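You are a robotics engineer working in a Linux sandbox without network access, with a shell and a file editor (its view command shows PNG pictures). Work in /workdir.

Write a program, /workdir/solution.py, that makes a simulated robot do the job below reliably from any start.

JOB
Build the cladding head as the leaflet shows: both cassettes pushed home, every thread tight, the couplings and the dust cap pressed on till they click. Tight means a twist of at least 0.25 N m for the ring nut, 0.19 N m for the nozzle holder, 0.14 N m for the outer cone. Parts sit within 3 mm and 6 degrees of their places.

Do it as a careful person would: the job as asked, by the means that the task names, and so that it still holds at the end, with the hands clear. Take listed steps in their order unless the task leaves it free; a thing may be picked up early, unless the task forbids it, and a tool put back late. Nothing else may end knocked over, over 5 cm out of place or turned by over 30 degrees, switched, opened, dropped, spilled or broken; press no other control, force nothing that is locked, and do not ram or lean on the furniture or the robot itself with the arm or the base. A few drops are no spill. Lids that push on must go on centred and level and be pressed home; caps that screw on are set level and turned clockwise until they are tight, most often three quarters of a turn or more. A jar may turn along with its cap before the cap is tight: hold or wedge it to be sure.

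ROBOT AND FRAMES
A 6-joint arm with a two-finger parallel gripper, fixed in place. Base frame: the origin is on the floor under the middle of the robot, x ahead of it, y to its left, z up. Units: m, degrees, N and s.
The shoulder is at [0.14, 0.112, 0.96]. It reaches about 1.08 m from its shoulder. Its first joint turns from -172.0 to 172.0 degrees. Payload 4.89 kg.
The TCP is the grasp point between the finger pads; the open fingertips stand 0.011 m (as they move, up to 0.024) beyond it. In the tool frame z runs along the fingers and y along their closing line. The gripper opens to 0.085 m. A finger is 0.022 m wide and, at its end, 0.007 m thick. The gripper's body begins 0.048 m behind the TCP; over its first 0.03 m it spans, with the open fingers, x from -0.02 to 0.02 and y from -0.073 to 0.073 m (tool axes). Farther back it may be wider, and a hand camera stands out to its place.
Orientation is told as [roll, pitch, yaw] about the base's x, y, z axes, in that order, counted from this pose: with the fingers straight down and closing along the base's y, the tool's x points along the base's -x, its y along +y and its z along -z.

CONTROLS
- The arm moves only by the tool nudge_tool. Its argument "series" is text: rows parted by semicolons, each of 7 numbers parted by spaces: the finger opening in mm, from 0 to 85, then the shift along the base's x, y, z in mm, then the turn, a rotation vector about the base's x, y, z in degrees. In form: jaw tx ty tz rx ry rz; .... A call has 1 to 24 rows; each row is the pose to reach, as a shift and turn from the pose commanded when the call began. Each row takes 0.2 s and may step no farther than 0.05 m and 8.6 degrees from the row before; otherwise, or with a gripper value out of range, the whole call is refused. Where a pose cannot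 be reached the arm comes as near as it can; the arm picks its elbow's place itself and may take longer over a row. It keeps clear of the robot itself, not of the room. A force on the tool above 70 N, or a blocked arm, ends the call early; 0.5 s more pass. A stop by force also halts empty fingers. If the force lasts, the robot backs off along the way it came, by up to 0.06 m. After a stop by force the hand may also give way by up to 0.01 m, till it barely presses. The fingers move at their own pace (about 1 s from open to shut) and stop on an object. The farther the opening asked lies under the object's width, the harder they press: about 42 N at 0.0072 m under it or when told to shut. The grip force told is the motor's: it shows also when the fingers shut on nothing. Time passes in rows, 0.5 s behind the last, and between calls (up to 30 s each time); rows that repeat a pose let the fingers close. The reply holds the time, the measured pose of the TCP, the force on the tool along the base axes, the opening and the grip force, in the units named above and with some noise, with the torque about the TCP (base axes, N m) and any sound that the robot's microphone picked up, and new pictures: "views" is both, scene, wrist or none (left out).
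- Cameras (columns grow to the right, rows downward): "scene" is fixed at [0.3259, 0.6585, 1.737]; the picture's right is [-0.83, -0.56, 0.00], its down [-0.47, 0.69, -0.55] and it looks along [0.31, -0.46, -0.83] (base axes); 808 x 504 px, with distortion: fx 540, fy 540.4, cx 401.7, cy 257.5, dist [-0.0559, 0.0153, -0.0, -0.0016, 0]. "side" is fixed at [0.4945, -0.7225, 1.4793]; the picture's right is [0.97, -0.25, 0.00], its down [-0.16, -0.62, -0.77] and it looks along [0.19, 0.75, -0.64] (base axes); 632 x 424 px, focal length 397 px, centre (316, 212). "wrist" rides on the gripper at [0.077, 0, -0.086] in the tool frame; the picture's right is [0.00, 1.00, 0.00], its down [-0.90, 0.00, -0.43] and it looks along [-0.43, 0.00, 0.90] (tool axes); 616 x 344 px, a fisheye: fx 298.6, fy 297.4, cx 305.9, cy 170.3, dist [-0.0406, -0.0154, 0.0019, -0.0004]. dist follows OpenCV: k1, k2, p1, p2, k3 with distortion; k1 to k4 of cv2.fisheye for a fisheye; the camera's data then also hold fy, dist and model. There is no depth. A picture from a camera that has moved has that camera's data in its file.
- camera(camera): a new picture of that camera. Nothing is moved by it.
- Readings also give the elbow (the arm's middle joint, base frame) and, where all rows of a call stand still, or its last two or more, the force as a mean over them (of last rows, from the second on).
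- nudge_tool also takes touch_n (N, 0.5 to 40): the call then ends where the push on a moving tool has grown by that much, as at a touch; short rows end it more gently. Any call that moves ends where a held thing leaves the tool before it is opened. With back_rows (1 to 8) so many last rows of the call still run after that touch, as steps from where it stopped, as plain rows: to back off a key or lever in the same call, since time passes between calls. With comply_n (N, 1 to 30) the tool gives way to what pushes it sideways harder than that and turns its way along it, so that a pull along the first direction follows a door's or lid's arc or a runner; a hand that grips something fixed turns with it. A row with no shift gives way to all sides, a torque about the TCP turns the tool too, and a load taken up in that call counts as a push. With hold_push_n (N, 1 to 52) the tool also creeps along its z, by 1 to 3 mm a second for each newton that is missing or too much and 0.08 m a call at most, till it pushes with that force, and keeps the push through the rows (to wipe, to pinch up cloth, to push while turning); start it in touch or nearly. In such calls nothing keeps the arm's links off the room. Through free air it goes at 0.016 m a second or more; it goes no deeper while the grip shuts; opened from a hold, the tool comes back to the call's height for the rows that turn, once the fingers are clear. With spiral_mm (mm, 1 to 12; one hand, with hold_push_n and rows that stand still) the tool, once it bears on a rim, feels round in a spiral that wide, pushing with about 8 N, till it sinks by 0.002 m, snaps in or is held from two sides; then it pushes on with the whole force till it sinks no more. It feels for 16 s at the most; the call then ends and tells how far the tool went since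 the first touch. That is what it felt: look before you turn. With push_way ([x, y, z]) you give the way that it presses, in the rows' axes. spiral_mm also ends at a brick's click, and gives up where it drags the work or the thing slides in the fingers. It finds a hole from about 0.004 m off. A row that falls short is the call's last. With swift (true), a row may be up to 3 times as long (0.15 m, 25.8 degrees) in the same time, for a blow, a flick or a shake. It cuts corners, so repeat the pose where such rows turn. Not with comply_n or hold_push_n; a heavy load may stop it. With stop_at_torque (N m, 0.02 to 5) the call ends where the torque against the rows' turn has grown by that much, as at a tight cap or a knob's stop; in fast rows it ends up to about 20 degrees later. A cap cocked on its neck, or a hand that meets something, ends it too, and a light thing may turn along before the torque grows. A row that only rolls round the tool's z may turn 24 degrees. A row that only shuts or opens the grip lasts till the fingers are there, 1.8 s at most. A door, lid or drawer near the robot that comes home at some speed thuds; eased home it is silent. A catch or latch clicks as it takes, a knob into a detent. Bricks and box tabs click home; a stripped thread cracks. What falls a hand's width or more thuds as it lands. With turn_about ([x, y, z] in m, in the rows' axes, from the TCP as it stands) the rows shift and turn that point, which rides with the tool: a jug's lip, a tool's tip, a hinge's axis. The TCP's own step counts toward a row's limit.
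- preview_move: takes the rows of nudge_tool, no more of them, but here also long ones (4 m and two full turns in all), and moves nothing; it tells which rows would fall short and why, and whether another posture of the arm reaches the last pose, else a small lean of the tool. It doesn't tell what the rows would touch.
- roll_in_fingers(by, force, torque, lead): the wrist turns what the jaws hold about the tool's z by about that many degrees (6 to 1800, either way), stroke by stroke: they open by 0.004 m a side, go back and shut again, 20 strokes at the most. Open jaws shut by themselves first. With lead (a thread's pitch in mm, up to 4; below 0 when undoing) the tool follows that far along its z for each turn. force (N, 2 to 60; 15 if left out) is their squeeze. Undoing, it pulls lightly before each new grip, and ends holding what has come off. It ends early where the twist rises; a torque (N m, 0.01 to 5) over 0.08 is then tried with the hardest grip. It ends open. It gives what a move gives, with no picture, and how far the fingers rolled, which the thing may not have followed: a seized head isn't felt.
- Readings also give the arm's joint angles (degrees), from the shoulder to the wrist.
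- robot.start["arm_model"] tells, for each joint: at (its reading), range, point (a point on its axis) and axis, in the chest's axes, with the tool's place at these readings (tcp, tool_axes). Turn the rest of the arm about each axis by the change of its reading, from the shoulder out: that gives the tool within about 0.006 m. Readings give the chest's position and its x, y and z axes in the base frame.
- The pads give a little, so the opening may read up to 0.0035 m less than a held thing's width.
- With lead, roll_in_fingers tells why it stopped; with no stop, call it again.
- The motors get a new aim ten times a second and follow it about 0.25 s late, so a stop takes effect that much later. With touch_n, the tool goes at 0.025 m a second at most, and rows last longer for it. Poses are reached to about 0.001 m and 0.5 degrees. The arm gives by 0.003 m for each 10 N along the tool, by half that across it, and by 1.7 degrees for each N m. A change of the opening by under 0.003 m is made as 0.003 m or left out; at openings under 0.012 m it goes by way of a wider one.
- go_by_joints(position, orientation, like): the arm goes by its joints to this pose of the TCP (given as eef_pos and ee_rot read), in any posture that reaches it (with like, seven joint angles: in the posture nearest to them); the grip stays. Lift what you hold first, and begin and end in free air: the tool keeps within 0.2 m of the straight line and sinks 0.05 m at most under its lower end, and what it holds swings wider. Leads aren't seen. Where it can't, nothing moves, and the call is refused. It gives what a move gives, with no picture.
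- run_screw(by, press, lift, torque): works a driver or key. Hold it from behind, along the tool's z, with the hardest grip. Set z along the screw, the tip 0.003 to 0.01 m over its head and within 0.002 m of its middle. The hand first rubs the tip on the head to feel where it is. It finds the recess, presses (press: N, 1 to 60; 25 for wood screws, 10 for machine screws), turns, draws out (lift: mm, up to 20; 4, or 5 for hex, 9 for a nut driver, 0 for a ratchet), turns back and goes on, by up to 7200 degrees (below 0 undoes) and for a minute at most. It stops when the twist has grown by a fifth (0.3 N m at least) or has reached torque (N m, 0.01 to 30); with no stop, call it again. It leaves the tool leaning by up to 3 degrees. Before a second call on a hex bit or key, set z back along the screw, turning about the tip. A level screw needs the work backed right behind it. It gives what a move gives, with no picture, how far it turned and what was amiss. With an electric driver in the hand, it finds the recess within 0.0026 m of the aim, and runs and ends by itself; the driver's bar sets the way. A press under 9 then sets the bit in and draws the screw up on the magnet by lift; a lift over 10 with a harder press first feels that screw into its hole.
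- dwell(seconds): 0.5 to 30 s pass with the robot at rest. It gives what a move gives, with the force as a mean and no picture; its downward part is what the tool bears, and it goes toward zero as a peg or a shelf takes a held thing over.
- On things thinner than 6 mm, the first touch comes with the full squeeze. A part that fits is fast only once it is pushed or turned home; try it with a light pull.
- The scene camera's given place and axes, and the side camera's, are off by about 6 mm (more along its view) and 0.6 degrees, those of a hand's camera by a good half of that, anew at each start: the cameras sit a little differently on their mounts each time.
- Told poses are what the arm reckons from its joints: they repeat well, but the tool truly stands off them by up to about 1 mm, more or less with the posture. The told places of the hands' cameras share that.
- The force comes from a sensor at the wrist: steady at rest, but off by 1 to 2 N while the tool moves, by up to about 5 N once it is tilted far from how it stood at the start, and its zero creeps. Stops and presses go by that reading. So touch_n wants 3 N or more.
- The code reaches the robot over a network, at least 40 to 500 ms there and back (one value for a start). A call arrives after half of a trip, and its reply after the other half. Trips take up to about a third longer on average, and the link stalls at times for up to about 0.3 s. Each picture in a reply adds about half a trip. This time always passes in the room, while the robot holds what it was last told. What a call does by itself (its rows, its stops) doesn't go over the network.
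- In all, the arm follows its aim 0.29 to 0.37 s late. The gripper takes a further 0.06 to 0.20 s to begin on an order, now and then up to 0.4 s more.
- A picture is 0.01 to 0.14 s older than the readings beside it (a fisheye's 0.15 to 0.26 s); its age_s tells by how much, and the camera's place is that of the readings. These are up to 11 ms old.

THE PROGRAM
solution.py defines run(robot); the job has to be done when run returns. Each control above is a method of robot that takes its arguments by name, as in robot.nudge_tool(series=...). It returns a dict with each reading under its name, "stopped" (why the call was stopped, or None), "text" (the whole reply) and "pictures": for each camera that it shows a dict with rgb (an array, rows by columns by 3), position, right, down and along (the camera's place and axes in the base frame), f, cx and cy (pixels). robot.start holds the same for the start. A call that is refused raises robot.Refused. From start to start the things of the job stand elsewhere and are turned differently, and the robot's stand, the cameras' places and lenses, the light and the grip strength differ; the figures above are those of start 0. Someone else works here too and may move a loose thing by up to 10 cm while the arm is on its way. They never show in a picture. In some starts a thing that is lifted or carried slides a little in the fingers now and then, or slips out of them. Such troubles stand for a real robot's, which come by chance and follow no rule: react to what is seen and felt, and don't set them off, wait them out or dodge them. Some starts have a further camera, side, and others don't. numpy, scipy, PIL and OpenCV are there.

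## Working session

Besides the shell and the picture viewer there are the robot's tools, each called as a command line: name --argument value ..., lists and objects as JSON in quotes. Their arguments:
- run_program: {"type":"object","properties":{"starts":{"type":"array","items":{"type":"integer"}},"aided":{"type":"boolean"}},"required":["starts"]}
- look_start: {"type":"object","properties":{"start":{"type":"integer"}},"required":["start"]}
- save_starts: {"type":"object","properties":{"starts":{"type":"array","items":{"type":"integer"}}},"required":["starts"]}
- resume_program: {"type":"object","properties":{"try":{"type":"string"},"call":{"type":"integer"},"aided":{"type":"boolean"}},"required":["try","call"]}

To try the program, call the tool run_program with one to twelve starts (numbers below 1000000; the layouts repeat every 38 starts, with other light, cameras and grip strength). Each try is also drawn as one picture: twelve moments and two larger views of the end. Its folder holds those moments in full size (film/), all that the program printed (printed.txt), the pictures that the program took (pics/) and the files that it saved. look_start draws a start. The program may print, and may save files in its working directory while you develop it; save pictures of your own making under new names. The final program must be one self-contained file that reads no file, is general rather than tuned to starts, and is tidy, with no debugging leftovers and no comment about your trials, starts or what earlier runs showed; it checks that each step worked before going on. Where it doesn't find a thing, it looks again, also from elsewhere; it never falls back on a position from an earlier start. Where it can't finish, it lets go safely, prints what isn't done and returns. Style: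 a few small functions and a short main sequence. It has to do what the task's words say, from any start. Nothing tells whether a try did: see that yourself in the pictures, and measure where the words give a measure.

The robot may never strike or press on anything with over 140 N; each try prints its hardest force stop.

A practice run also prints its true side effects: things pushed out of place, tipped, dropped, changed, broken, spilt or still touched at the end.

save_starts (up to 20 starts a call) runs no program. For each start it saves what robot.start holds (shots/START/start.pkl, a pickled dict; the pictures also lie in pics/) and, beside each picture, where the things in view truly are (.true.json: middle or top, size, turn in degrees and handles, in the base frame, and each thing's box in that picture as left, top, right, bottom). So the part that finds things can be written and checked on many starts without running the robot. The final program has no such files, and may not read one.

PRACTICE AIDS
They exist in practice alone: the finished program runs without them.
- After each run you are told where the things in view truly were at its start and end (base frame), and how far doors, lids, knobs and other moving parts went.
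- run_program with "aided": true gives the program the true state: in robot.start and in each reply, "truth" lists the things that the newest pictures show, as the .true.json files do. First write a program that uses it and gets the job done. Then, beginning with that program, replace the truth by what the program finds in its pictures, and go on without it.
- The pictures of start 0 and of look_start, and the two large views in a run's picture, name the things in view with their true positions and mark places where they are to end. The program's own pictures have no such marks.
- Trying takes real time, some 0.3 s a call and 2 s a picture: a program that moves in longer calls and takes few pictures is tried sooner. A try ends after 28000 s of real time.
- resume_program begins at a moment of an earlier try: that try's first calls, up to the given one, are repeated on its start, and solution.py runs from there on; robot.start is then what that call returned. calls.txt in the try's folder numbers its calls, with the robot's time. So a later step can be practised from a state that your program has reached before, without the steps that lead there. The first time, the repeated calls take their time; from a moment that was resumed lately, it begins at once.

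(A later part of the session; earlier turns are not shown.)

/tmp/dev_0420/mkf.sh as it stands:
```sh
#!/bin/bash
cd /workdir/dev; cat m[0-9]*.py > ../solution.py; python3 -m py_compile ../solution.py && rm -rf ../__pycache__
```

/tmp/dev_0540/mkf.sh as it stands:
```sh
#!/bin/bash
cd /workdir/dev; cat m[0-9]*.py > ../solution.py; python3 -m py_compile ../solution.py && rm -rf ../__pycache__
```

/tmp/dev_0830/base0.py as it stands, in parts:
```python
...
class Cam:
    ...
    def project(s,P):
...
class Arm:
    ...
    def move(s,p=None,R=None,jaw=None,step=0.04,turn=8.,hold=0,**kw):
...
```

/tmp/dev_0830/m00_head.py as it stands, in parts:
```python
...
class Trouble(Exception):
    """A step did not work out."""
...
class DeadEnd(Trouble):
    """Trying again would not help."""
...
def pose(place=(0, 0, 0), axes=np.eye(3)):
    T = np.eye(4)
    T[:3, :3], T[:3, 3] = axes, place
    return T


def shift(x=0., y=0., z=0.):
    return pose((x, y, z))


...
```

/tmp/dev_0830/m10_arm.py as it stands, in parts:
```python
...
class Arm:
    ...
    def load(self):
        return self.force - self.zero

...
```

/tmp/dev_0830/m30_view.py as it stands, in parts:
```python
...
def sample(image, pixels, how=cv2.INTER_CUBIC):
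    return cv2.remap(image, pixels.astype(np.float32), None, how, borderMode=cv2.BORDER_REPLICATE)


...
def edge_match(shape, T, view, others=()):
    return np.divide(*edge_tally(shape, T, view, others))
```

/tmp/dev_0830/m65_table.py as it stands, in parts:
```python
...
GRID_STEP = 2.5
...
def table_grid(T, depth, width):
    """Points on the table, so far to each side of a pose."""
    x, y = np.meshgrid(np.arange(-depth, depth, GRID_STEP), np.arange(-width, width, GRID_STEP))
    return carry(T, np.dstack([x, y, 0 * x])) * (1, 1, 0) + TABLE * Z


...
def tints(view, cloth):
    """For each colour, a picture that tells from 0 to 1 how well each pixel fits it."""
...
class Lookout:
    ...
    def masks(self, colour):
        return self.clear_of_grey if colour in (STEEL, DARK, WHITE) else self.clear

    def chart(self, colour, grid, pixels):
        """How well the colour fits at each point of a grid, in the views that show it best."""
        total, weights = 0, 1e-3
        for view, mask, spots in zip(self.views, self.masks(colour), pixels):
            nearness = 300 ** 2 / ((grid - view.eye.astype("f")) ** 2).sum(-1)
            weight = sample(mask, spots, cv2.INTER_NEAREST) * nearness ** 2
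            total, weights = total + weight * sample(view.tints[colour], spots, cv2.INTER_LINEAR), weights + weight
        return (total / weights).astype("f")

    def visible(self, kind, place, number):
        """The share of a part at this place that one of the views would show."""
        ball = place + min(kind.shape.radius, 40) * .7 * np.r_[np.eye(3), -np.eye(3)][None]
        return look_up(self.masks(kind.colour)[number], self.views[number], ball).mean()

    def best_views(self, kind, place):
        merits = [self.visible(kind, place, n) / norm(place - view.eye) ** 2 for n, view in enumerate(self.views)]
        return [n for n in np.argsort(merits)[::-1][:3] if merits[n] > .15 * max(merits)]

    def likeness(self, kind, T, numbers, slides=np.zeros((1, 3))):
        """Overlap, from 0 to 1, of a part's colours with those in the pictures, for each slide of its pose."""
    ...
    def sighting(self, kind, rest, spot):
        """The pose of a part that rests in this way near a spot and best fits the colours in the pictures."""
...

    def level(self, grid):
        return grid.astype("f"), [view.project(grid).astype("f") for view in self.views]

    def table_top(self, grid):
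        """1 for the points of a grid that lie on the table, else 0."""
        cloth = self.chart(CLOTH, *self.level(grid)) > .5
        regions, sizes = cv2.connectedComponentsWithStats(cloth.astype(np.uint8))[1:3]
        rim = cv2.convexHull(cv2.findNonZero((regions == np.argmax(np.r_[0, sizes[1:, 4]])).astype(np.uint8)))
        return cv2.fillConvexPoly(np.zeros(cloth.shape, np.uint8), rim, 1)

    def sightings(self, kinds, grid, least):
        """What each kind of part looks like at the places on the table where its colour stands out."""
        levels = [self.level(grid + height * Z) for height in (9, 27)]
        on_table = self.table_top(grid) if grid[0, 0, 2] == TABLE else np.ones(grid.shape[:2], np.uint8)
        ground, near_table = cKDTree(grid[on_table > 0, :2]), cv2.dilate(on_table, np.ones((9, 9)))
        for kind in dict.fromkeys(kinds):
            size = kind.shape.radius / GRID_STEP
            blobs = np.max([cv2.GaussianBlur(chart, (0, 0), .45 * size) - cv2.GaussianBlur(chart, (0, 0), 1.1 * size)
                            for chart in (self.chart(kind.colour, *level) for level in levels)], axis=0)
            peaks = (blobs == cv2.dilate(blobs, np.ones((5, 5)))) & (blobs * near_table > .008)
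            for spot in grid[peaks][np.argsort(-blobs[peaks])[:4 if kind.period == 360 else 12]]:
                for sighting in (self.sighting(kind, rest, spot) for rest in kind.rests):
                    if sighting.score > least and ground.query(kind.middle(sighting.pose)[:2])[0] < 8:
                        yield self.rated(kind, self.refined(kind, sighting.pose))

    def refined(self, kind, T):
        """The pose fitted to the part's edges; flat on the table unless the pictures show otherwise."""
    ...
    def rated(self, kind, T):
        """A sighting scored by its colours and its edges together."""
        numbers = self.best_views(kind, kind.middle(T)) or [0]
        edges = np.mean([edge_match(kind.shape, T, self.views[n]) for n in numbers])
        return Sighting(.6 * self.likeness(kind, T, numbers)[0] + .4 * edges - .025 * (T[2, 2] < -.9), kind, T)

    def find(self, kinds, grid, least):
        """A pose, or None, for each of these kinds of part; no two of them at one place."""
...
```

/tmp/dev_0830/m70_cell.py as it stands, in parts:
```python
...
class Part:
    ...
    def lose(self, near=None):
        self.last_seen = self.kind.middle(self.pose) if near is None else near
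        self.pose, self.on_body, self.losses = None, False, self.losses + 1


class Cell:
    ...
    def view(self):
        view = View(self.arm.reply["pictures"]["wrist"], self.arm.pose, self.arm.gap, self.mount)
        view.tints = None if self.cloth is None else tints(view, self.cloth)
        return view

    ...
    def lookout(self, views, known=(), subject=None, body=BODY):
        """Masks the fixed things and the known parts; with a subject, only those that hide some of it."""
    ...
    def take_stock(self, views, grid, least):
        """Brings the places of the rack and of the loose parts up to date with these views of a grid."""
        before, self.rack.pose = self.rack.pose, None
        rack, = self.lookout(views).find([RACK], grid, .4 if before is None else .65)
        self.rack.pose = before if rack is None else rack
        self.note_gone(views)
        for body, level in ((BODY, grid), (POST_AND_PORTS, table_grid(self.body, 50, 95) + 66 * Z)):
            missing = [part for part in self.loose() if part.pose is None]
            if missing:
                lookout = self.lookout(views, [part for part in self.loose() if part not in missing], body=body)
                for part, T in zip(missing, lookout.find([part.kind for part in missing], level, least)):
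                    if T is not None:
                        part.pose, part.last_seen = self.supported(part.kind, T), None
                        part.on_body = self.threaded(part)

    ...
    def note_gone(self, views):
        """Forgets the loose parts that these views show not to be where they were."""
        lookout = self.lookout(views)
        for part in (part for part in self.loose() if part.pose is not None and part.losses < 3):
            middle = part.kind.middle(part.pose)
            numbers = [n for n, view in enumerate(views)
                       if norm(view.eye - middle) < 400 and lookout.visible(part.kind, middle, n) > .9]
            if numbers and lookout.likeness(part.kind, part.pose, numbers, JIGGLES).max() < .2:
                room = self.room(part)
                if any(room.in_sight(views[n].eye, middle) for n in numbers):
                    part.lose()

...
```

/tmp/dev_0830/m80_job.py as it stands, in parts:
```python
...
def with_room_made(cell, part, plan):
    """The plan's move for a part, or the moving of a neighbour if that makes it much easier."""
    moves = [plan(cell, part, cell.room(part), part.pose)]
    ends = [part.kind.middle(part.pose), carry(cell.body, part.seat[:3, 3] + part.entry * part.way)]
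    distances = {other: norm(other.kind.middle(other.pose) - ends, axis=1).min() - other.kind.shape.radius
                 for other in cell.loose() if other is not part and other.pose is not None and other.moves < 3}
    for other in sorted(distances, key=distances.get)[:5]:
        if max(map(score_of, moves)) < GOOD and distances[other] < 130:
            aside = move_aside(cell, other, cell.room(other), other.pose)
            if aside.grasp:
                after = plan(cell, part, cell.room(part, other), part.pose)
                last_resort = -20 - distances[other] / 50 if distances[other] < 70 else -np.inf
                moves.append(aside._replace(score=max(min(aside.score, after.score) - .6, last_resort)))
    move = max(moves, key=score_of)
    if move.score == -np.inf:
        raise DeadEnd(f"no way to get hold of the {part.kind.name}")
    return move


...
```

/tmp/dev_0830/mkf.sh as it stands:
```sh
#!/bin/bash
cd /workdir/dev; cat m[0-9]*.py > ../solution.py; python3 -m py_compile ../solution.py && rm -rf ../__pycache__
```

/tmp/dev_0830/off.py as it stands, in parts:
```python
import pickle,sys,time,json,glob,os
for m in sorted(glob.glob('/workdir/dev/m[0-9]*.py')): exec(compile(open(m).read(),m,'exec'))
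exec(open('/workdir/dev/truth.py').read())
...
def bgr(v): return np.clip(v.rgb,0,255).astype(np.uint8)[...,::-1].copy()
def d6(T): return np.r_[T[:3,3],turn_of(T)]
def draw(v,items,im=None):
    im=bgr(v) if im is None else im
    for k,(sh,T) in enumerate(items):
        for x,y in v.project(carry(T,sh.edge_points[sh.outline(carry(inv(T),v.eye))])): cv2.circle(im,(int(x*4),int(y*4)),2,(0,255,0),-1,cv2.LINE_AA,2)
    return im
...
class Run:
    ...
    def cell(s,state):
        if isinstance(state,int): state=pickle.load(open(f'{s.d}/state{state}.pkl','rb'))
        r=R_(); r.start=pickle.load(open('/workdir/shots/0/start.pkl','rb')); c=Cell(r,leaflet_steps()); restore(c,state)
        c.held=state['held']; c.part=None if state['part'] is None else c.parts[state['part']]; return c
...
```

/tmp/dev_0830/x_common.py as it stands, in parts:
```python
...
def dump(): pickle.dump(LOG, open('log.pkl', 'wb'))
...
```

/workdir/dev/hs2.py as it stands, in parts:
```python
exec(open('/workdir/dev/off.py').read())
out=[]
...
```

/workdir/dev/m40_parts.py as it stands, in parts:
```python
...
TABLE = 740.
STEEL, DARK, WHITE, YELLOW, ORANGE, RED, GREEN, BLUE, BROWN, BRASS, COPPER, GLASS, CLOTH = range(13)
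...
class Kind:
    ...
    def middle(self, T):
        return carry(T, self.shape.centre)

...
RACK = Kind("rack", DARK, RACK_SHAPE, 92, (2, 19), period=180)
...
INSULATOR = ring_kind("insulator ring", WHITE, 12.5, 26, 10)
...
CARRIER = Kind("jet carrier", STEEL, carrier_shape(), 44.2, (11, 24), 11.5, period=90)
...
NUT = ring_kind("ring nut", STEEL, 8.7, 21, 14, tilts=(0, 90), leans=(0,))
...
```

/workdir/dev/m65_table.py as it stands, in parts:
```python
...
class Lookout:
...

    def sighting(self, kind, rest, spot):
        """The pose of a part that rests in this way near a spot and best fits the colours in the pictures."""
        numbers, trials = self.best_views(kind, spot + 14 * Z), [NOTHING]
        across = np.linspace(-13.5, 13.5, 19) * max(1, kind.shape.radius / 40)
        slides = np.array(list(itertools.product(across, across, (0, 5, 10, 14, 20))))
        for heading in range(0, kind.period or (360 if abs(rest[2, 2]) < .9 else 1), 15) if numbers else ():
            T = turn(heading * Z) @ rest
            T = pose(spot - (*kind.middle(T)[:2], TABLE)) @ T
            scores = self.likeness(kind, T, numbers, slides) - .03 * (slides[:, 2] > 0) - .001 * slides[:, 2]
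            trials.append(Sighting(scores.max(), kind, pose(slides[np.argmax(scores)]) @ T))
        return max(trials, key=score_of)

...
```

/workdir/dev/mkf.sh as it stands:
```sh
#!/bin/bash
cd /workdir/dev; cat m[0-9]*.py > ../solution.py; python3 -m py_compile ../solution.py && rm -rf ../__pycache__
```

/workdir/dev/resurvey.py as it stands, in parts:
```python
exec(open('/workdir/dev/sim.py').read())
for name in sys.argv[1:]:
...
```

```bash
cd /workdir && cat > dev/x13.py <<'E'
exec(open('/workdir/dev/sim.py').read())
r=Run('045_start152007'); es=[e for e in r.events if e['tag']=='stock']
ims=[]
for e in es:
    c=r.cell(e['state']); views=[r.view(n,True) for n in e['views']]
    lo=c.lookout(views); k=INSULATOR; T=shift(481,306,740)
    grid=table_grid(c.body,340,660)
    nums=lo.best_views(k,k.middle(T))
    print('like',lo.likeness(k,T,nums),'edges',[round(edge_match(k.shape,T,views[n]),2) for n in nums],'rated',lo.rated(k,lo.refined(k,T)).score, 'sighting',lo.sighting(k,k.rests[0],np.array([481,306,740.])).score)
    levels=[lo.level(grid+h*Z) for h in (9,27)]; on=lo.table_top(grid); size=k.shape.radius/GRID_STEP
    ch=[lo.chart(k.colour,*l) for l in levels]
    blobs=np.max([cv2.GaussianBlur(x,(0,0),.45*size)-cv2.GaussianBlur(x,(0,0),1.1*size) for x in ch],axis=0)
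    near=cv2.dilate(on,np.ones((9,9)))
    peaks=(blobs==cv2.dilate(blobs,np.ones((5,5))))&(blobs*near>.008)
    print(np.c_[grid[peaks][:,:2],blobs[peaks]][np.argsort(-blobs[peaks])][:14].round(3).tolist())
    ims.append(np.dstack([ch[0]*255,ch[0]*255,on*120+ch[0]*120]).clip(0,255).astype(np.uint8))
    if e is es[0]:
        cv2.imwrite('v/b.png',np.vstack([np.hstack([bgr(views[n]),np.dstack([views[n].tints[WHITE]*255]*3).astype(np.uint8)]) for n in nums]))
cv2.imwrite('v/a.png',np.hstack(ims))
E
python3 dev/x13.py
```

```text
like [0.57] edges [np.float64(0.95), np.float64(0.82), np.float64(0.79)] rated 0.6881117880977652 sighting 0.5710284113883972
[[897.14, -460.222, 0.474], [820.112, 857.306, 0.437], [885.112, 857.282, 0.423], [1062.598, 819.719, 0.352], [530.112, 857.409, 0.345], [975.112, 857.25, 0.321], [569.918, 314.895, 0.316], [492.612, 857.423, 0.308], [1062.609, 849.719, 0.307], [815.007, 564.807, 0.277], [742.14, -460.167, 0.272], [642.612, 857.369, 0.255], [777.493, 524.821, 0.255], [1062.156, -417.781, 0.249]]
like [0.52] edges [np.float64(0.35)] rated 0.6124839445635124 sighting 0.5258400440216064
[[694.654, -422.65, 0.428], [572.419, 319.894, 0.294], [782.493, 524.819, 0.288], [805.006, 562.311, 0.285], [564.911, 294.897, 0.282], [532.157, -412.591, 0.264], [534.648, -440.092, 0.223], [489.917, 312.424, 0.196], [772.147, -442.677, 0.193], [822.489, 514.805, 0.191], [487.409, 289.925, 0.191], [797.476, 477.314, 0.174], [760.003, 554.827, 0.145], [739.989, 514.834, 0.129]]
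like [0.5] edges [np.float64(0.86), np.float64(0.86), np.float64(0.87)] rated 0.6401832496056787 sighting 0.4987145662307739
[[747.14, -460.168, 0.447], [970.112, 857.252, 0.445], [569.918, 314.895, 0.33], [955.102, 829.757, 0.328], [1030.101, 827.231, 0.288], [622.601, 827.376, 0.287], [484.645, -447.574, 0.281], [770.003, 554.824, 0.277], [492.159, -407.577, 0.275], [824.99, 517.304, 0.267], [812.506, 562.308, 0.252], [802.492, 522.312, 0.248], [779.995, 532.32, 0.245], [760.112, 857.327, 0.241]]
like [0.54] edges [np.float64(0.83), np.float64(0.81), np.float64(0.82)] rated 0.6535129045120331 sighting 0.544310450553894
[[957.612, 857.257, 0.407], [562.612, 857.398, 0.383], [865.112, 857.29, 0.372], [1054.648, -440.278, 0.349], [572.417, 312.394, 0.317], [805.112, 857.311, 0.31], [815.007, 564.807, 0.277], [634.649, -437.628, 0.271], [485.091, 799.926, 0.263], [747.148, -440.168, 0.261], [779.995, 529.82, 0.259], [475.107, 844.929, 0.252], [547.149, -437.597, 0.246], [819.992, 522.306, 0.241]]
like [0.58] edges [np.float64(0.77), np.float64(0.84), np.float64(0.84)] rated 0.6913220589636557 sighting 0.5758748054504395
[[815.112, 857.307, 0.434], [882.612, 857.283, 0.426], [1062.597, 817.219, 0.374], [532.612, 857.409, 0.357], [1062.609, 849.719, 0.33], [970.112, 857.252, 0.314], [569.918, 314.895, 0.312], [495.112, 857.422, 0.311], [815.006, 562.307, 0.282], [777.493, 524.821, 0.26], [1062.157, -415.281, 0.257], [642.612, 857.369, 0.252], [797.503, 554.814, 0.249], [822.491, 519.805, 0.228]]
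```

View /workdir/v/a.png

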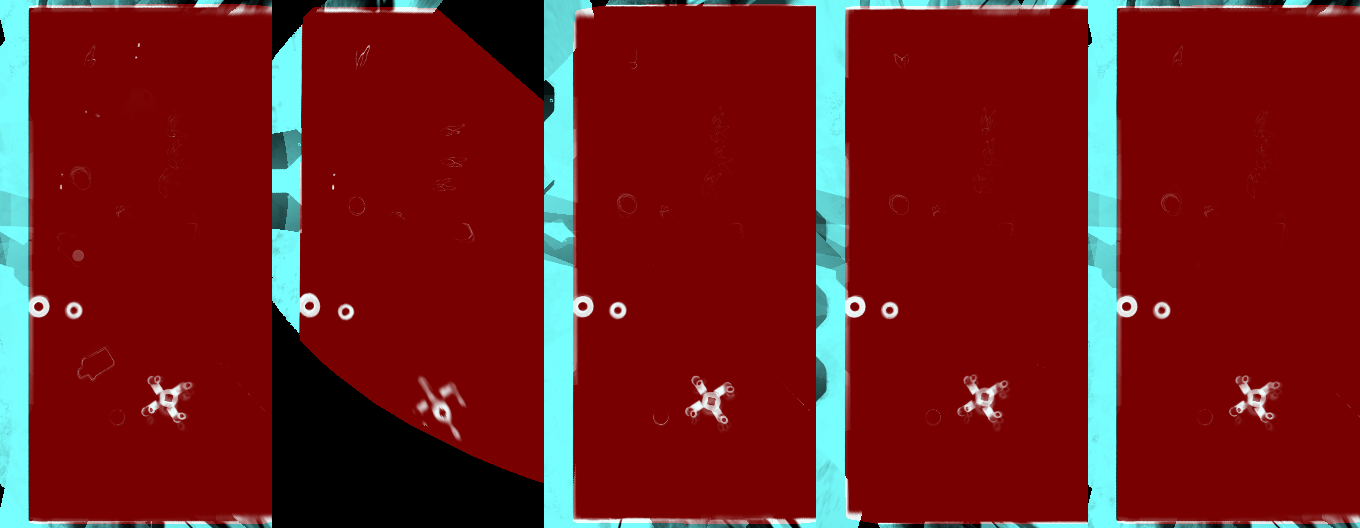

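View /workdir/v/b.png

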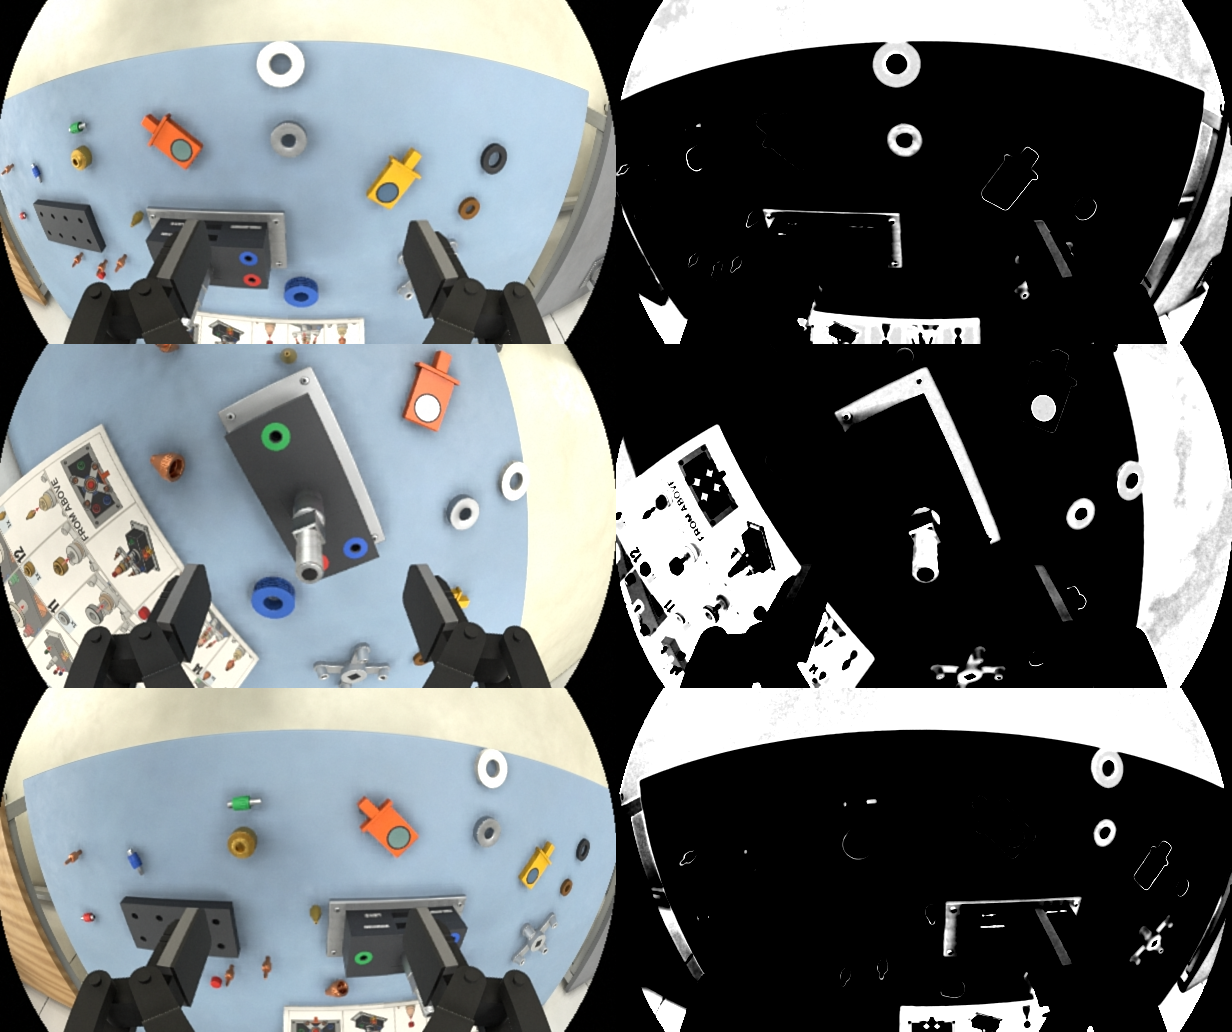

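```bash
cd /workdir && cp -r dev /tmp/dev_1030 && python3 - <<'E'
p='dev/m65_table.py'; s=open(p).read()
old=s[s.index('    def chart(self, colour, grid, pixels):'):s.index('    def visible(self')]
new='''    def level(self, grid, height, ground):
        """Each view's pixels at a height over a grid, and their weights: none where it looks past the ground."""
        cells, level = (np.array([grid[0, 1], grid[1, 0]]) - grid[0, 0]).T / GRID_STEP ** 2, []
        for view in self.views:
            rays = grid + height * Z - view.eye
            behind = view.eye + rays * (1 - height / rays[..., 2:]) - grid[0, 0]
            weights = sample(ground, behind @ cells, cv2.INTER_NEAREST) * (300 / norm(rays, axis=-1)) ** 4
            level.append((view.project(view.eye + rays).astype("f"), weights.astype("f")))
        return level

    def chart(self, colour, level):
        """How well the colour fits at each point of a level, in the views that show it best."""
        total, weights = 0, 1e-3
        for view, mask, (spots, weight) in zip(self.views, self.masks(colour), level):
            weight = weight * sample(mask, spots, cv2.INTER_NEAREST)
            total, weights = total + weight * sample(view.tints[colour], spots, cv2.INTER_LINEAR), weights + weight
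        return (total / weights).astype("f")

'''
s=s.replace(old,new)
old='''    def level(self, grid):
        return grid.astype("f"), [view.project(grid).astype("f") for view in self.views]

'''
assert old in s; s=s.replace(old,'')
old='cloth = self.chart(CLOTH, *self.level(grid)) > .5'; assert old in s
s=s.replace(old,'cloth = self.chart(CLOTH, self.level(grid, 0, np.ones(grid.shape[:2]))) > .5')
old='''        levels = [self.level(grid + height * Z) for height in (9, 27)]
        on_table = self.table_top(grid) if grid[0, 0, 2] == TABLE else np.ones(grid.shape[:2], np.uint8)
'''
new='''        on_table = self.table_top(grid) if grid[0, 0, 2] == TABLE else np.ones(grid.shape[:2], np.uint8)
        levels = [self.level(grid, height, cv2.erode(on_table, np.ones((3, 3)))) for height in (9, 27)]
'''
assert old in s; s=s.replace(old,new)
old='self.chart(kind.colour, *level)'; assert old in s; s=s.replace(old,'self.chart(kind.colour, level)')
open(p,'w').write(s)
p='dev/x13.py'; s=open(p).read()
s=s.replace("levels=[lo.level(grid+h*Z) for h in (9,27)]; on=lo.table_top(grid);","on=lo.table_top(grid); levels=[lo.level(grid,h,cv2.erode(on,np.ones((3,3)))) for h in (9,27)];").replace("lo.chart(k.colour,*l)","lo.chart(k.colour,l)").replace("ch[0]*255,ch[0]*255,on*120+ch[0]*120","ch[1]*255,ch[0]*255,on*120+ch[0]*120")
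s=s.replace("    if e is es[0]:","    print('FOUND',[None if T is None else k.middle(T) for T in lo.find([INSULATOR,NUT,CARRIER],grid,.4)])\n    if e is es[0]:")
open(p,'w').write(s)
E
python3 dev/x13.py
```

```text
like [0.57] edges [np.float64(0.95), np.float64(0.82), np.float64(0.79)] rated 0.6881117880977652 sighting 0.5710284113883972
[[569.918, 314.895, 0.316], [484.91, 292.426, 0.309], [482.419, 317.426, 0.297], [815.007, 564.807, 0.277], [777.493, 524.821, 0.255], [822.491, 519.805, 0.243], [799.994, 527.313, 0.235], [767.503, 554.824, 0.197], [579.868, 177.392, 0.089], [1062.467, 452.219, 0.06], [967.153, -425.247, 0.047], [587.298, -20.111, 0.037], [587.476, 477.389, 0.029], [579.792, -37.608, 0.029]]
FOUND [array([480.75, 305.8 , 745.  ]), array([569.62, 313.37, 745.  ]), array([794.82, 536.88, 745.  ])]
like [0.52] edges [np.float64(0.35)] rated 0.6124839445635124 sighting 0.5258400440216064
[[474.908, 287.429, 0.357], [474.901, 267.429, 0.354], [479.919, 317.427, 0.316], [572.419, 319.894, 0.294], [782.493, 524.819, 0.288], [805.006, 562.311, 0.285], [564.911, 294.897, 0.282], [822.489, 514.805, 0.191], [797.476, 477.314, 0.175], [760.003, 554.827, 0.145], [739.989, 514.834, 0.13], [845.028, 622.297, 0.12], [739.97, 459.834, 0.076], [604.696, -305.117, 0.058]]
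FOUND [array([478.23, 304.71, 745.  ]), array([570.99, 328.43, 745.  ]), array([787.48, 533.98, 745.  ])]
like [0.5] edges [np.float64(0.86), np.float64(0.86), np.float64(0.87)] rated 0.6401832496056787 sighting 0.4987145662307739
[[569.918, 314.895, 0.33], [484.91, 292.426, 0.314], [482.419, 317.426, 0.305], [770.003, 554.824, 0.277], [824.99, 517.304, 0.267], [812.506, 562.308, 0.252], [802.492, 522.312, 0.248], [779.995, 532.32, 0.245], [800.001, 547.313, 0.235], [1062.304, -2.781, 0.1], [589.822, 47.388, 0.037], [579.817, 32.392, 0.028], [675.019, 597.358, 0.027], [807.257, -135.19, 0.022]]
FOUND [array([480.97, 305.45, 745.  ]), array([569.78, 313.49, 745.  ]), array([794.92, 536.14, 745.  ])]
like [0.54] edges [np.float64(0.83), np.float64(0.81), np.float64(0.82)] rated 0.6535129045120331 sighting 0.544310450553894
[[572.417, 312.394, 0.317], [487.411, 294.925, 0.315], [479.919, 319.927, 0.306], [815.007, 564.807, 0.277], [779.995, 529.82, 0.259], [819.992, 522.306, 0.241], [797.503, 552.314, 0.239], [767.503, 554.824, 0.167], [1062.468, 454.719, 0.107], [597.196, -305.115, 0.028], [589.821, 44.888, 0.027], [804.757, -135.189, 0.025], [582.317, 32.391, 0.023], [684.832, 74.854, 0.019]]
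FOUND [array([481.01, 305.77, 745.  ]), array([569.76, 313.32, 745.  ]), array([794.83, 536.9 , 745.  ])]
like [0.58] edges [np.float64(0.77), np.float64(0.84), np.float64(0.84)] rated 0.6913220589636557 sighting 0.5758748054504395
[[569.918, 314.895, 0.312], [484.91, 292.426, 0.311], [482.419, 317.426, 0.298], [815.006, 562.307, 0.282], [777.493, 524.821, 0.26], [797.503, 554.814, 0.249], [822.491, 519.805, 0.228], [767.503, 554.824, 0.189], [1062.467, 452.219, 0.082], [592.321, 44.887, 0.036], [579.817, 32.392, 0.03], [972.154, -422.749, 0.029], [807.258, -132.69, 0.022], [602.196, -305.116, 0.021]]
FOUND [array([480.66, 305.34, 745.  ]), array([569.58, 313.39, 745.  ]), array([794.58, 536.68, 745.  ])]
```

View /workdir/v/a.png

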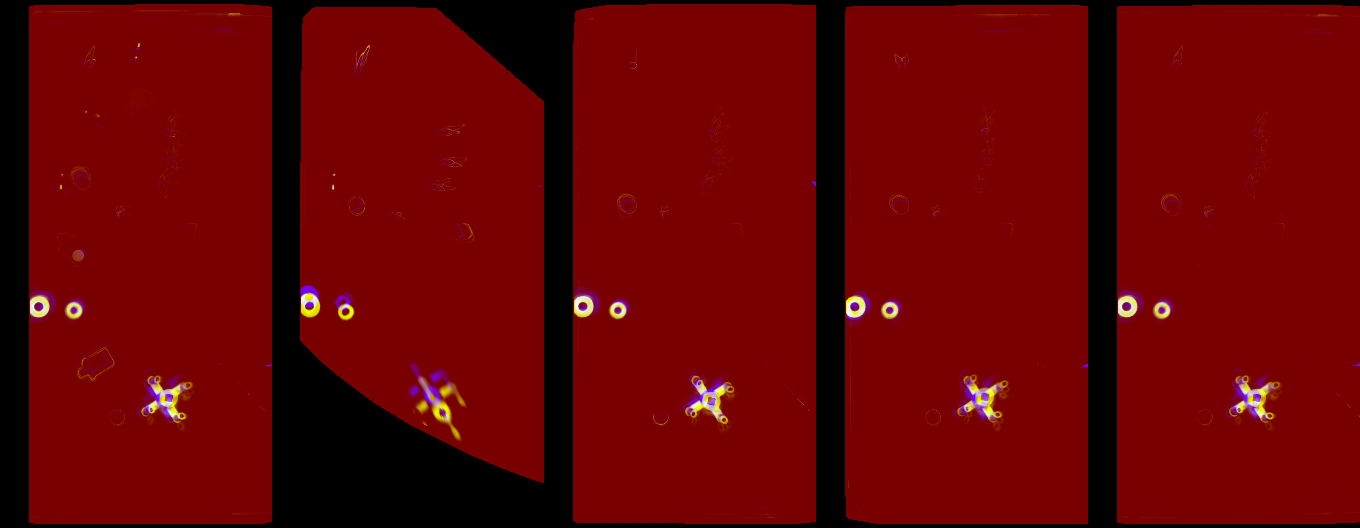

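```bash
cd /workdir && python3 - <<'E'
p='dev/m80_job.py'; s=open(p).read()
old='''    if move.score == -np.inf:
        raise DeadEnd(f"no way to get hold of the {part.kind.name}")
'''
new='''    if move.score == -np.inf:
        part.lose()
        raise Trouble(f"no way to get hold of the {part.kind.name}")
'''
assert old in s; open(p,'w').write(s.replace(old,new))
E
cat > /tmp/regress.py <<'E'
import sys,os
os.environ['OMP_NUM_THREADS']='1'; os.environ['OPENBLAS_NUM_THREADS']='1'
d,out=sys.argv[1:3]
exec(open('/workdir/dev/off.py').read().replace("/workdir/dev/m[0-9]",d+"/m[0-9]"))
cv2.setNumThreads(1)
res={}
for path in sorted(glob.glob('/workdir/runs/*/events.pkl'),reverse=True):
    name=path.split('/')[-2]
    try: r=Run(name)
    except Exception as e: print(name,'skip',repr(e)); continue
    for i,e in enumerate(r.events):
        if e['tag']!='stock' or 'shape' not in e: continue
        try:
            c=r.cell(e['state']); views=[r.view(n,True) for n in e['views']]
            g=e['grid']; a=np.linspace(0,1,e['shape'][0])[:,None,None]; b=np.linspace(0,1,e['shape'][1])[None,:,None]
            grid=g[0,0]+a*(g[1,0]-g[0,0])+b*(g[0,1]-g[0,0]); grid[...,2]=TABLE
            t=time.time(); c.take_stock(views,grid,e['least'])
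            res[name,i]=[(p.kind.name,None if p.pose is None else np.r_[p.kind.middle(p.pose),p.pose[:3,2]]) for p in [c.rack,*c.parts]]
            print(name,i,'%.0fs'%(time.time()-t),flush=True)
        except Exception as x: print(name,i,'ERR',repr(x),flush=True)
    pickle.dump(res,open(out,'wb'))
E
nohup python3 /tmp/regress.py /tmp/dev_1030 /tmp/reg_old.pkl > /tmp/reg_old.log 2>&1 &
nohup python3 /tmp/regress.py /workdir/dev /tmp/reg_new.pkl > /tmp/reg_new.log 2>&1 &
sleep 560; tail -3 /tmp/reg_old.log /tmp/reg_new.log; grep -c ERR /tmp/reg_*.log; wc -l /tmp/reg_*.log
```

```text
/tmp/reg_new.log:0
/tmp/reg_old.log:0
  53 /tmp/reg_new.log
  53 /tmp/reg_old.log
 106 totaltail: option used in invalid context -- 3
```

```bash
cd /workdir && cat > /tmp/cmp.py <<'E'
import pickle,numpy as np
np.set_printoptions(precision=1,suppress=True)
a,b=(pickle.load(open(f'/tmp/reg_{k}.pkl','rb')) for k in ('old','new'))
keys=[k for k in a if k in b]; n=0
for k in keys:
    for side,(A,B) in (('old only',(a[k],b[k])),('new only',(b[k],a[k]))):
        for name,v in A:
            if v is None: continue
            n+=1
            if not any(nm==name and w is not None and np.linalg.norm(v[:3]-w[:3])<2.5 and v[3:]@w[3:]>.97 for nm,w in B): print(k,side,name,v)
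print(len(keys),'events',n//2,'poses')
E
sleep 570; python3 /tmp/cmp.py; tail -n 2 /tmp/reg_new.log
```

```text
('045_start152007', 12) new only insulator ring [480.8 305.8 745.    0.   -0.    1. ]
('045_start152007', 68) new only insulator ring [481.  305.4 745.    0.   -0.    1. ]
('045_start152007', 84) new only insulator ring [481.  305.8 745.    0.   -0.    1. ]
('045_start152007', 100) old only insulator ring [1061.4  825.8  764.5   -0.    -0.     1. ]
('045_start152007', 100) new only insulator ring [480.7 305.3 745.    0.   -0.    1. ]
('036_start66', 229) old only rack [ 825.2 -129.8  750.     0.    -0.     1. ]
('036_start66', 229) new only rack [ 825.6 -112.5  750.    -0.     0.     1. ]
('034_start45', 12) new only insulator ring [480.7 305.5 745.   -0.    0.    1. ]
113 events 2238 poses
031_start31 612 5s
031_start31 622 2s
```

```bash
cd /workdir && cat > dev/x14.py <<'E'
exec(open('/workdir/dev/off.py').read())
r=Run('036_start66'); e=r.events[229]
c=r.cell(e['state']); views=[r.view(n,True) for n in e['views']]
g=e['grid']; a=np.linspace(0,1,e['shape'][0])[:,None,None]; b=np.linspace(0,1,e['shape'][1])[None,:,None]
grid=g[0,0]+a*(g[1,0]-g[0,0])+b*(g[0,1]-g[0,0]); grid[...,2]=TABLE
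print(g, d6(c.rack.pose)); before=c.rack.pose; c.rack.pose=None
lo=c.lookout(views)
S=list(lo.sightings([RACK],grid,.4))
for s in S: print(s.score,d6(s.pose))
print('before',lo.rated(RACK,before).score, lo.best_views(RACK,RACK.middle(before)))
cv2.imwrite('v/a.png',np.vstack([draw(v,[(RACK.shape,max(S,key=score_of).pose)]) for v in views]))
E
python3 dev/x14.py
```

```text
[[[ 383.31 -214.32  740.  ]
  [ 860.81 -214.32  740.  ]]

 [[ 383.31  263.18  740.  ]
  [ 860.81  263.18  740.  ]]] [ 825.22 -129.76  740.      0.      0.      0.04]
0.6634016049768939 [ 825.63 -112.5   740.     -0.     -0.     -0.  ]
before 0.9318775480404862 [np.int64(2), np.int64(0)]
```

View /workdir/v/a.png

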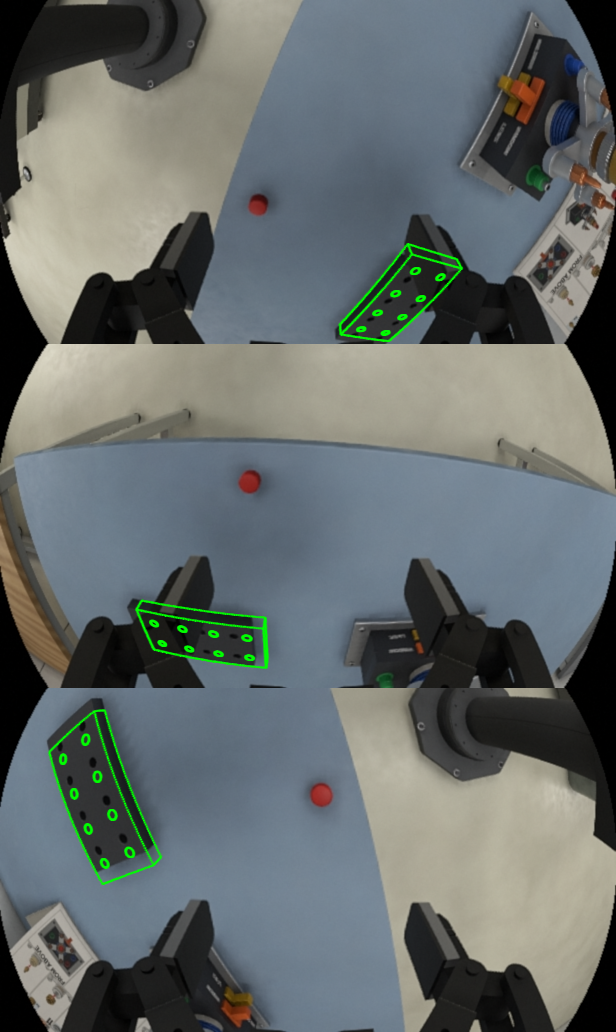

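```bash
cd /workdir && python3 - <<'E'
p='dev/m70_cell.py'; s=open(p).read()
old='''        rack, = self.lookout(views).find([RACK], grid, .4 if before is None else .65)
'''
new='''        lookout = self.lookout(views)
        rack, = lookout.find([RACK], grid, .4 if before is None else max(.65, lookout.rated(RACK, before).score))
'''
assert old in s; open(p,'w').write(s.replace(old,new))
E
sleep 540; python3 /tmp/cmp.py; tail -n 1 /tmp/reg_new.log; pgrep -fa regress
```

```text
('045_start152007', 12) new only insulator ring [480.8 305.8 745.    0.   -0.    1. ]
('045_start152007', 68) new only insulator ring [481.  305.4 745.    0.   -0.    1. ]
('045_start152007', 84) new only insulator ring [481.  305.8 745.    0.   -0.    1. ]
('045_start152007', 100) old only insulator ring [1061.4  825.8  764.5   -0.    -0.     1. ]
('045_start152007', 100) new only insulator ring [480.7 305.3 745.    0.   -0.    1. ]
('036_start66', 229) old only rack [ 825.2 -129.8  750.     0.    -0.     1. ]
('036_start66', 229) new only rack [ 825.6 -112.5  750.    -0.     0.     1. ]
('034_start45', 12) new only insulator ring [480.7 305.5 745.   -0.    0.    1. ]
('031_start31', 672) new only window cassette [852.8 150.2 747.5   0.   -0.   -1. ]
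('031_start31', 865) new only ring nut [1077.2   26.   781.    -1.     0.3   -0. ]
('031_start31', 881) old only ring nut [ 942.3 -349.   761.1    0.7    0.7    0. ]
('031_start31', 899) old only ring nut [938.8 948.5 761.1  -0.8   0.6   0. ]
('031_start31', 899) new only ring nut [1075.8   27.2  782.3   -1.     0.3   -0. ]
('031_start31', 915) old only ring nut [ 938.3 -349.1  761.1    0.8    0.6   -0. ]
('031_start31', 931) old only ring nut [870.8 952.6 761.1  -0.6   0.8  -0. ]
('031_start31', 949) new only ring nut [1078.9   26.5  782.1    1.    -0.     0. ]
('031_start31', 965) old only ring nut [ 936.9 -347.5  761.1    0.8    0.6   -0. ]
('031_start31', 981) old only ring nut [874.  955.9 761.1  -0.6   0.8   0. ]
('031_start31', 999) old only ring nut [940.5 949.8 761.1  -0.8   0.6   0. ]
('031_start31', 1015) old only ring nut [ 937.4 -349.   761.1    0.8    0.6   -0. ]
('031_start31', 1031) old only ring nut [872.1 954.6 761.1  -0.6   0.8  -0. ]
('031_start31', 1049) new only ring nut [1078.8   26.1  781.7    0.9    0.5    0. ]
('031_start31', 1065) old only ring nut [ 942.4 -348.8  761.1    0.7    0.7    0. ]
('031_start31', 1081) old only ring nut [870.8 954.9 761.1  -0.7   0.8  -0. ]
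('031_start31', 1099) old only ring nut [941.8 951.4 761.1  -0.8   0.6   0. ]
('031_start31', 1115) old only ring nut [ 938.5 -348.9  761.1    0.8    0.6   -0. ]
('031_start31', 1131) old only ring nut [872.  954.6 761.1  -0.6   0.8  -0. ]
('031_start31', 1149) old only ring nut [939.1 948.5 761.1  -0.8   0.6   0. ]
('031_start31', 1165) old only ring nut [ 942.2 -349.   761.1    0.7    0.7    0. ]
('031_start31', 1181) old only ring nut [873.2 955.  761.1  -0.6   0.8  -0. ]
('031_start31', 1199) old only ring nut [942.7 952.5 761.1  -0.8   0.6   0. ]
('031_start31', 1215) old only ring nut [ 942.4 -348.8  761.1    0.7    0.7    0. ]
('031_start31', 1231) old only ring nut [871.3 954.7 761.1  -0.7   0.8   0. ]
('031_start31', 1231) new only ring nut [ 993.3 -296.3  781.3    0.2    1.    -0. ]
('031_start31', 1265) old only ring nut [ 938.5 -348.9  761.1    0.8    0.6   -0. ]
('031_start31', 1281) old only ring nut [874.4 957.7 761.1  -0.7   0.7   0. ]
('031_start31', 1281) new only ring nut [ 921.  -336.2  761.1    0.3    1.    -0. ]
('031_start31', 1299) new only ring nut [1077.2   26.4  781.6    1.    -0.     0. ]
('031_start31', 1315) old only ring nut [ 939.6 -348.2  761.1    0.8    0.6   -0. ]
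('031_start31', 1331) old only ring nut [873.6 956.5 761.1  -0.7   0.8   0. ]
('031_start31', 1365) old only ring nut [ 938.2 -349.2  761.1    0.8    0.6   -0. ]
('031_start31', 1381) old only ring nut [870.4 953.9 761.1  -0.6   0.8  -0. ]
('031_start31', 1399) old only ring nut [939.9 948.4 761.1  -0.8   0.6   0. ]
('031_start31', 1415) old only ring nut [ 936.9 -347.5  761.1    0.8    0.6   -0. ]
('031_start31', 1431) old only ring nut [873.8 956.9 761.1  -0.7   0.7   0. ]
('031_start31', 1449) new only ring nut [1075.7   26.   781.3   -1.     0.3   -0. ]
('031_start31', 1465) old only ring nut [ 944.9 -351.3  761.1    0.7    0.7    0. ]
('031_start31', 1481) old only ring nut [874.  955.9 761.1  -0.6   0.8   0. ]
215 events 4188 poses
031_start26 894 1s
```

```bash
cd /workdir && dev/mkf.sh && diff /tmp/final_1030.py solution.py; awk 'length>120' solution.py | wc -l; md5sum solution.py; cp solution.py /tmp/final_1145.py; grep -n "DeadEnd" solution.py
```

```text
1068,1069c1068,1079
<     def chart(self, colour, grid, pixels):
<         """How well the colour fits at each point of a grid, in the views that show it best."""
---
>     def level(self, grid, height, ground):
>         """Each view's pixels at a height over a grid, and their weights: none where it looks past the ground."""
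>         cells, level = (np.array([grid[0, 1], grid[1, 0]]) - grid[0, 0]).T / GRID_STEP ** 2, []
>         for view in self.views:
>             rays = grid + height * Z - view.eye
>             behind = view.eye + rays * (1 - height / rays[..., 2:]) - grid[0, 0]
>             weights = sample(ground, behind @ cells, cv2.INTER_NEAREST) * (300 / norm(rays, axis=-1)) ** 4
>             level.append((view.project(view.eye + rays).astype("f"), weights.astype("f")))
>         return level
> 
>     def chart(self, colour, level):
>         """How well the colour fits at each point of a level, in the views that show it best."""
1071,1073c1081,1082
<         for view, mask, spots in zip(self.views, self.masks(colour), pixels):
<             nearness = 300 ** 2 / ((grid - view.eye.astype("f")) ** 2).sum(-1)
<             weight = sample(mask, spots, cv2.INTER_NEAREST) * nearness ** 2
---
>         for view, mask, (spots, weight) in zip(self.views, self.masks(colour), level):
>             weight = weight * sample(mask, spots, cv2.INTER_NEAREST)
1126,1128d1134
<     def level(self, grid):
<         return grid.astype("f"), [view.project(grid).astype("f") for view in self.views]
< 
1131c1137
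<         cloth = self.chart(CLOTH, *self.level(grid)) > .5
---
>         cloth = self.chart(CLOTH, self.level(grid, 0, np.ones(grid.shape[:2]))) > .5
1138d1143
<         levels = [self.level(grid + height * Z) for height in (9, 27)]
1139a1145
>         levels = [self.level(grid, height, cv2.erode(on_table, np.ones((3, 3)))) for height in (9, 27)]
1144c1150
<                             for chart in (self.chart(kind.colour, *level) for level in levels)], axis=0)
---
>                             for chart in (self.chart(kind.colour, level) for level in levels)], axis=0)
1332c1338,1339
<         rack, = self.lookout(views).find([RACK], grid, .4 if before is None else .65)
---
>         lookout = self.lookout(views)
>         rack, = lookout.find([RACK], grid, .4 if before is None else max(.65, lookout.rated(RACK, before).score))
1628c1635,1636
<         raise DeadEnd(f"no way to get hold of the {part.kind.name}")
---
>         part.lose()
>         raise Trouble(f"no way to get hold of the {part.kind.name}")
0
ff6b0d90cc25e00ea473e24acd89a354  solution.py
29:class DeadEnd(Trouble):
1402:            raise DeadEnd(f"the {wanted.kind.name} was not found")
1877:            if failures > 7 or isinstance(trouble, DeadEnd):
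```

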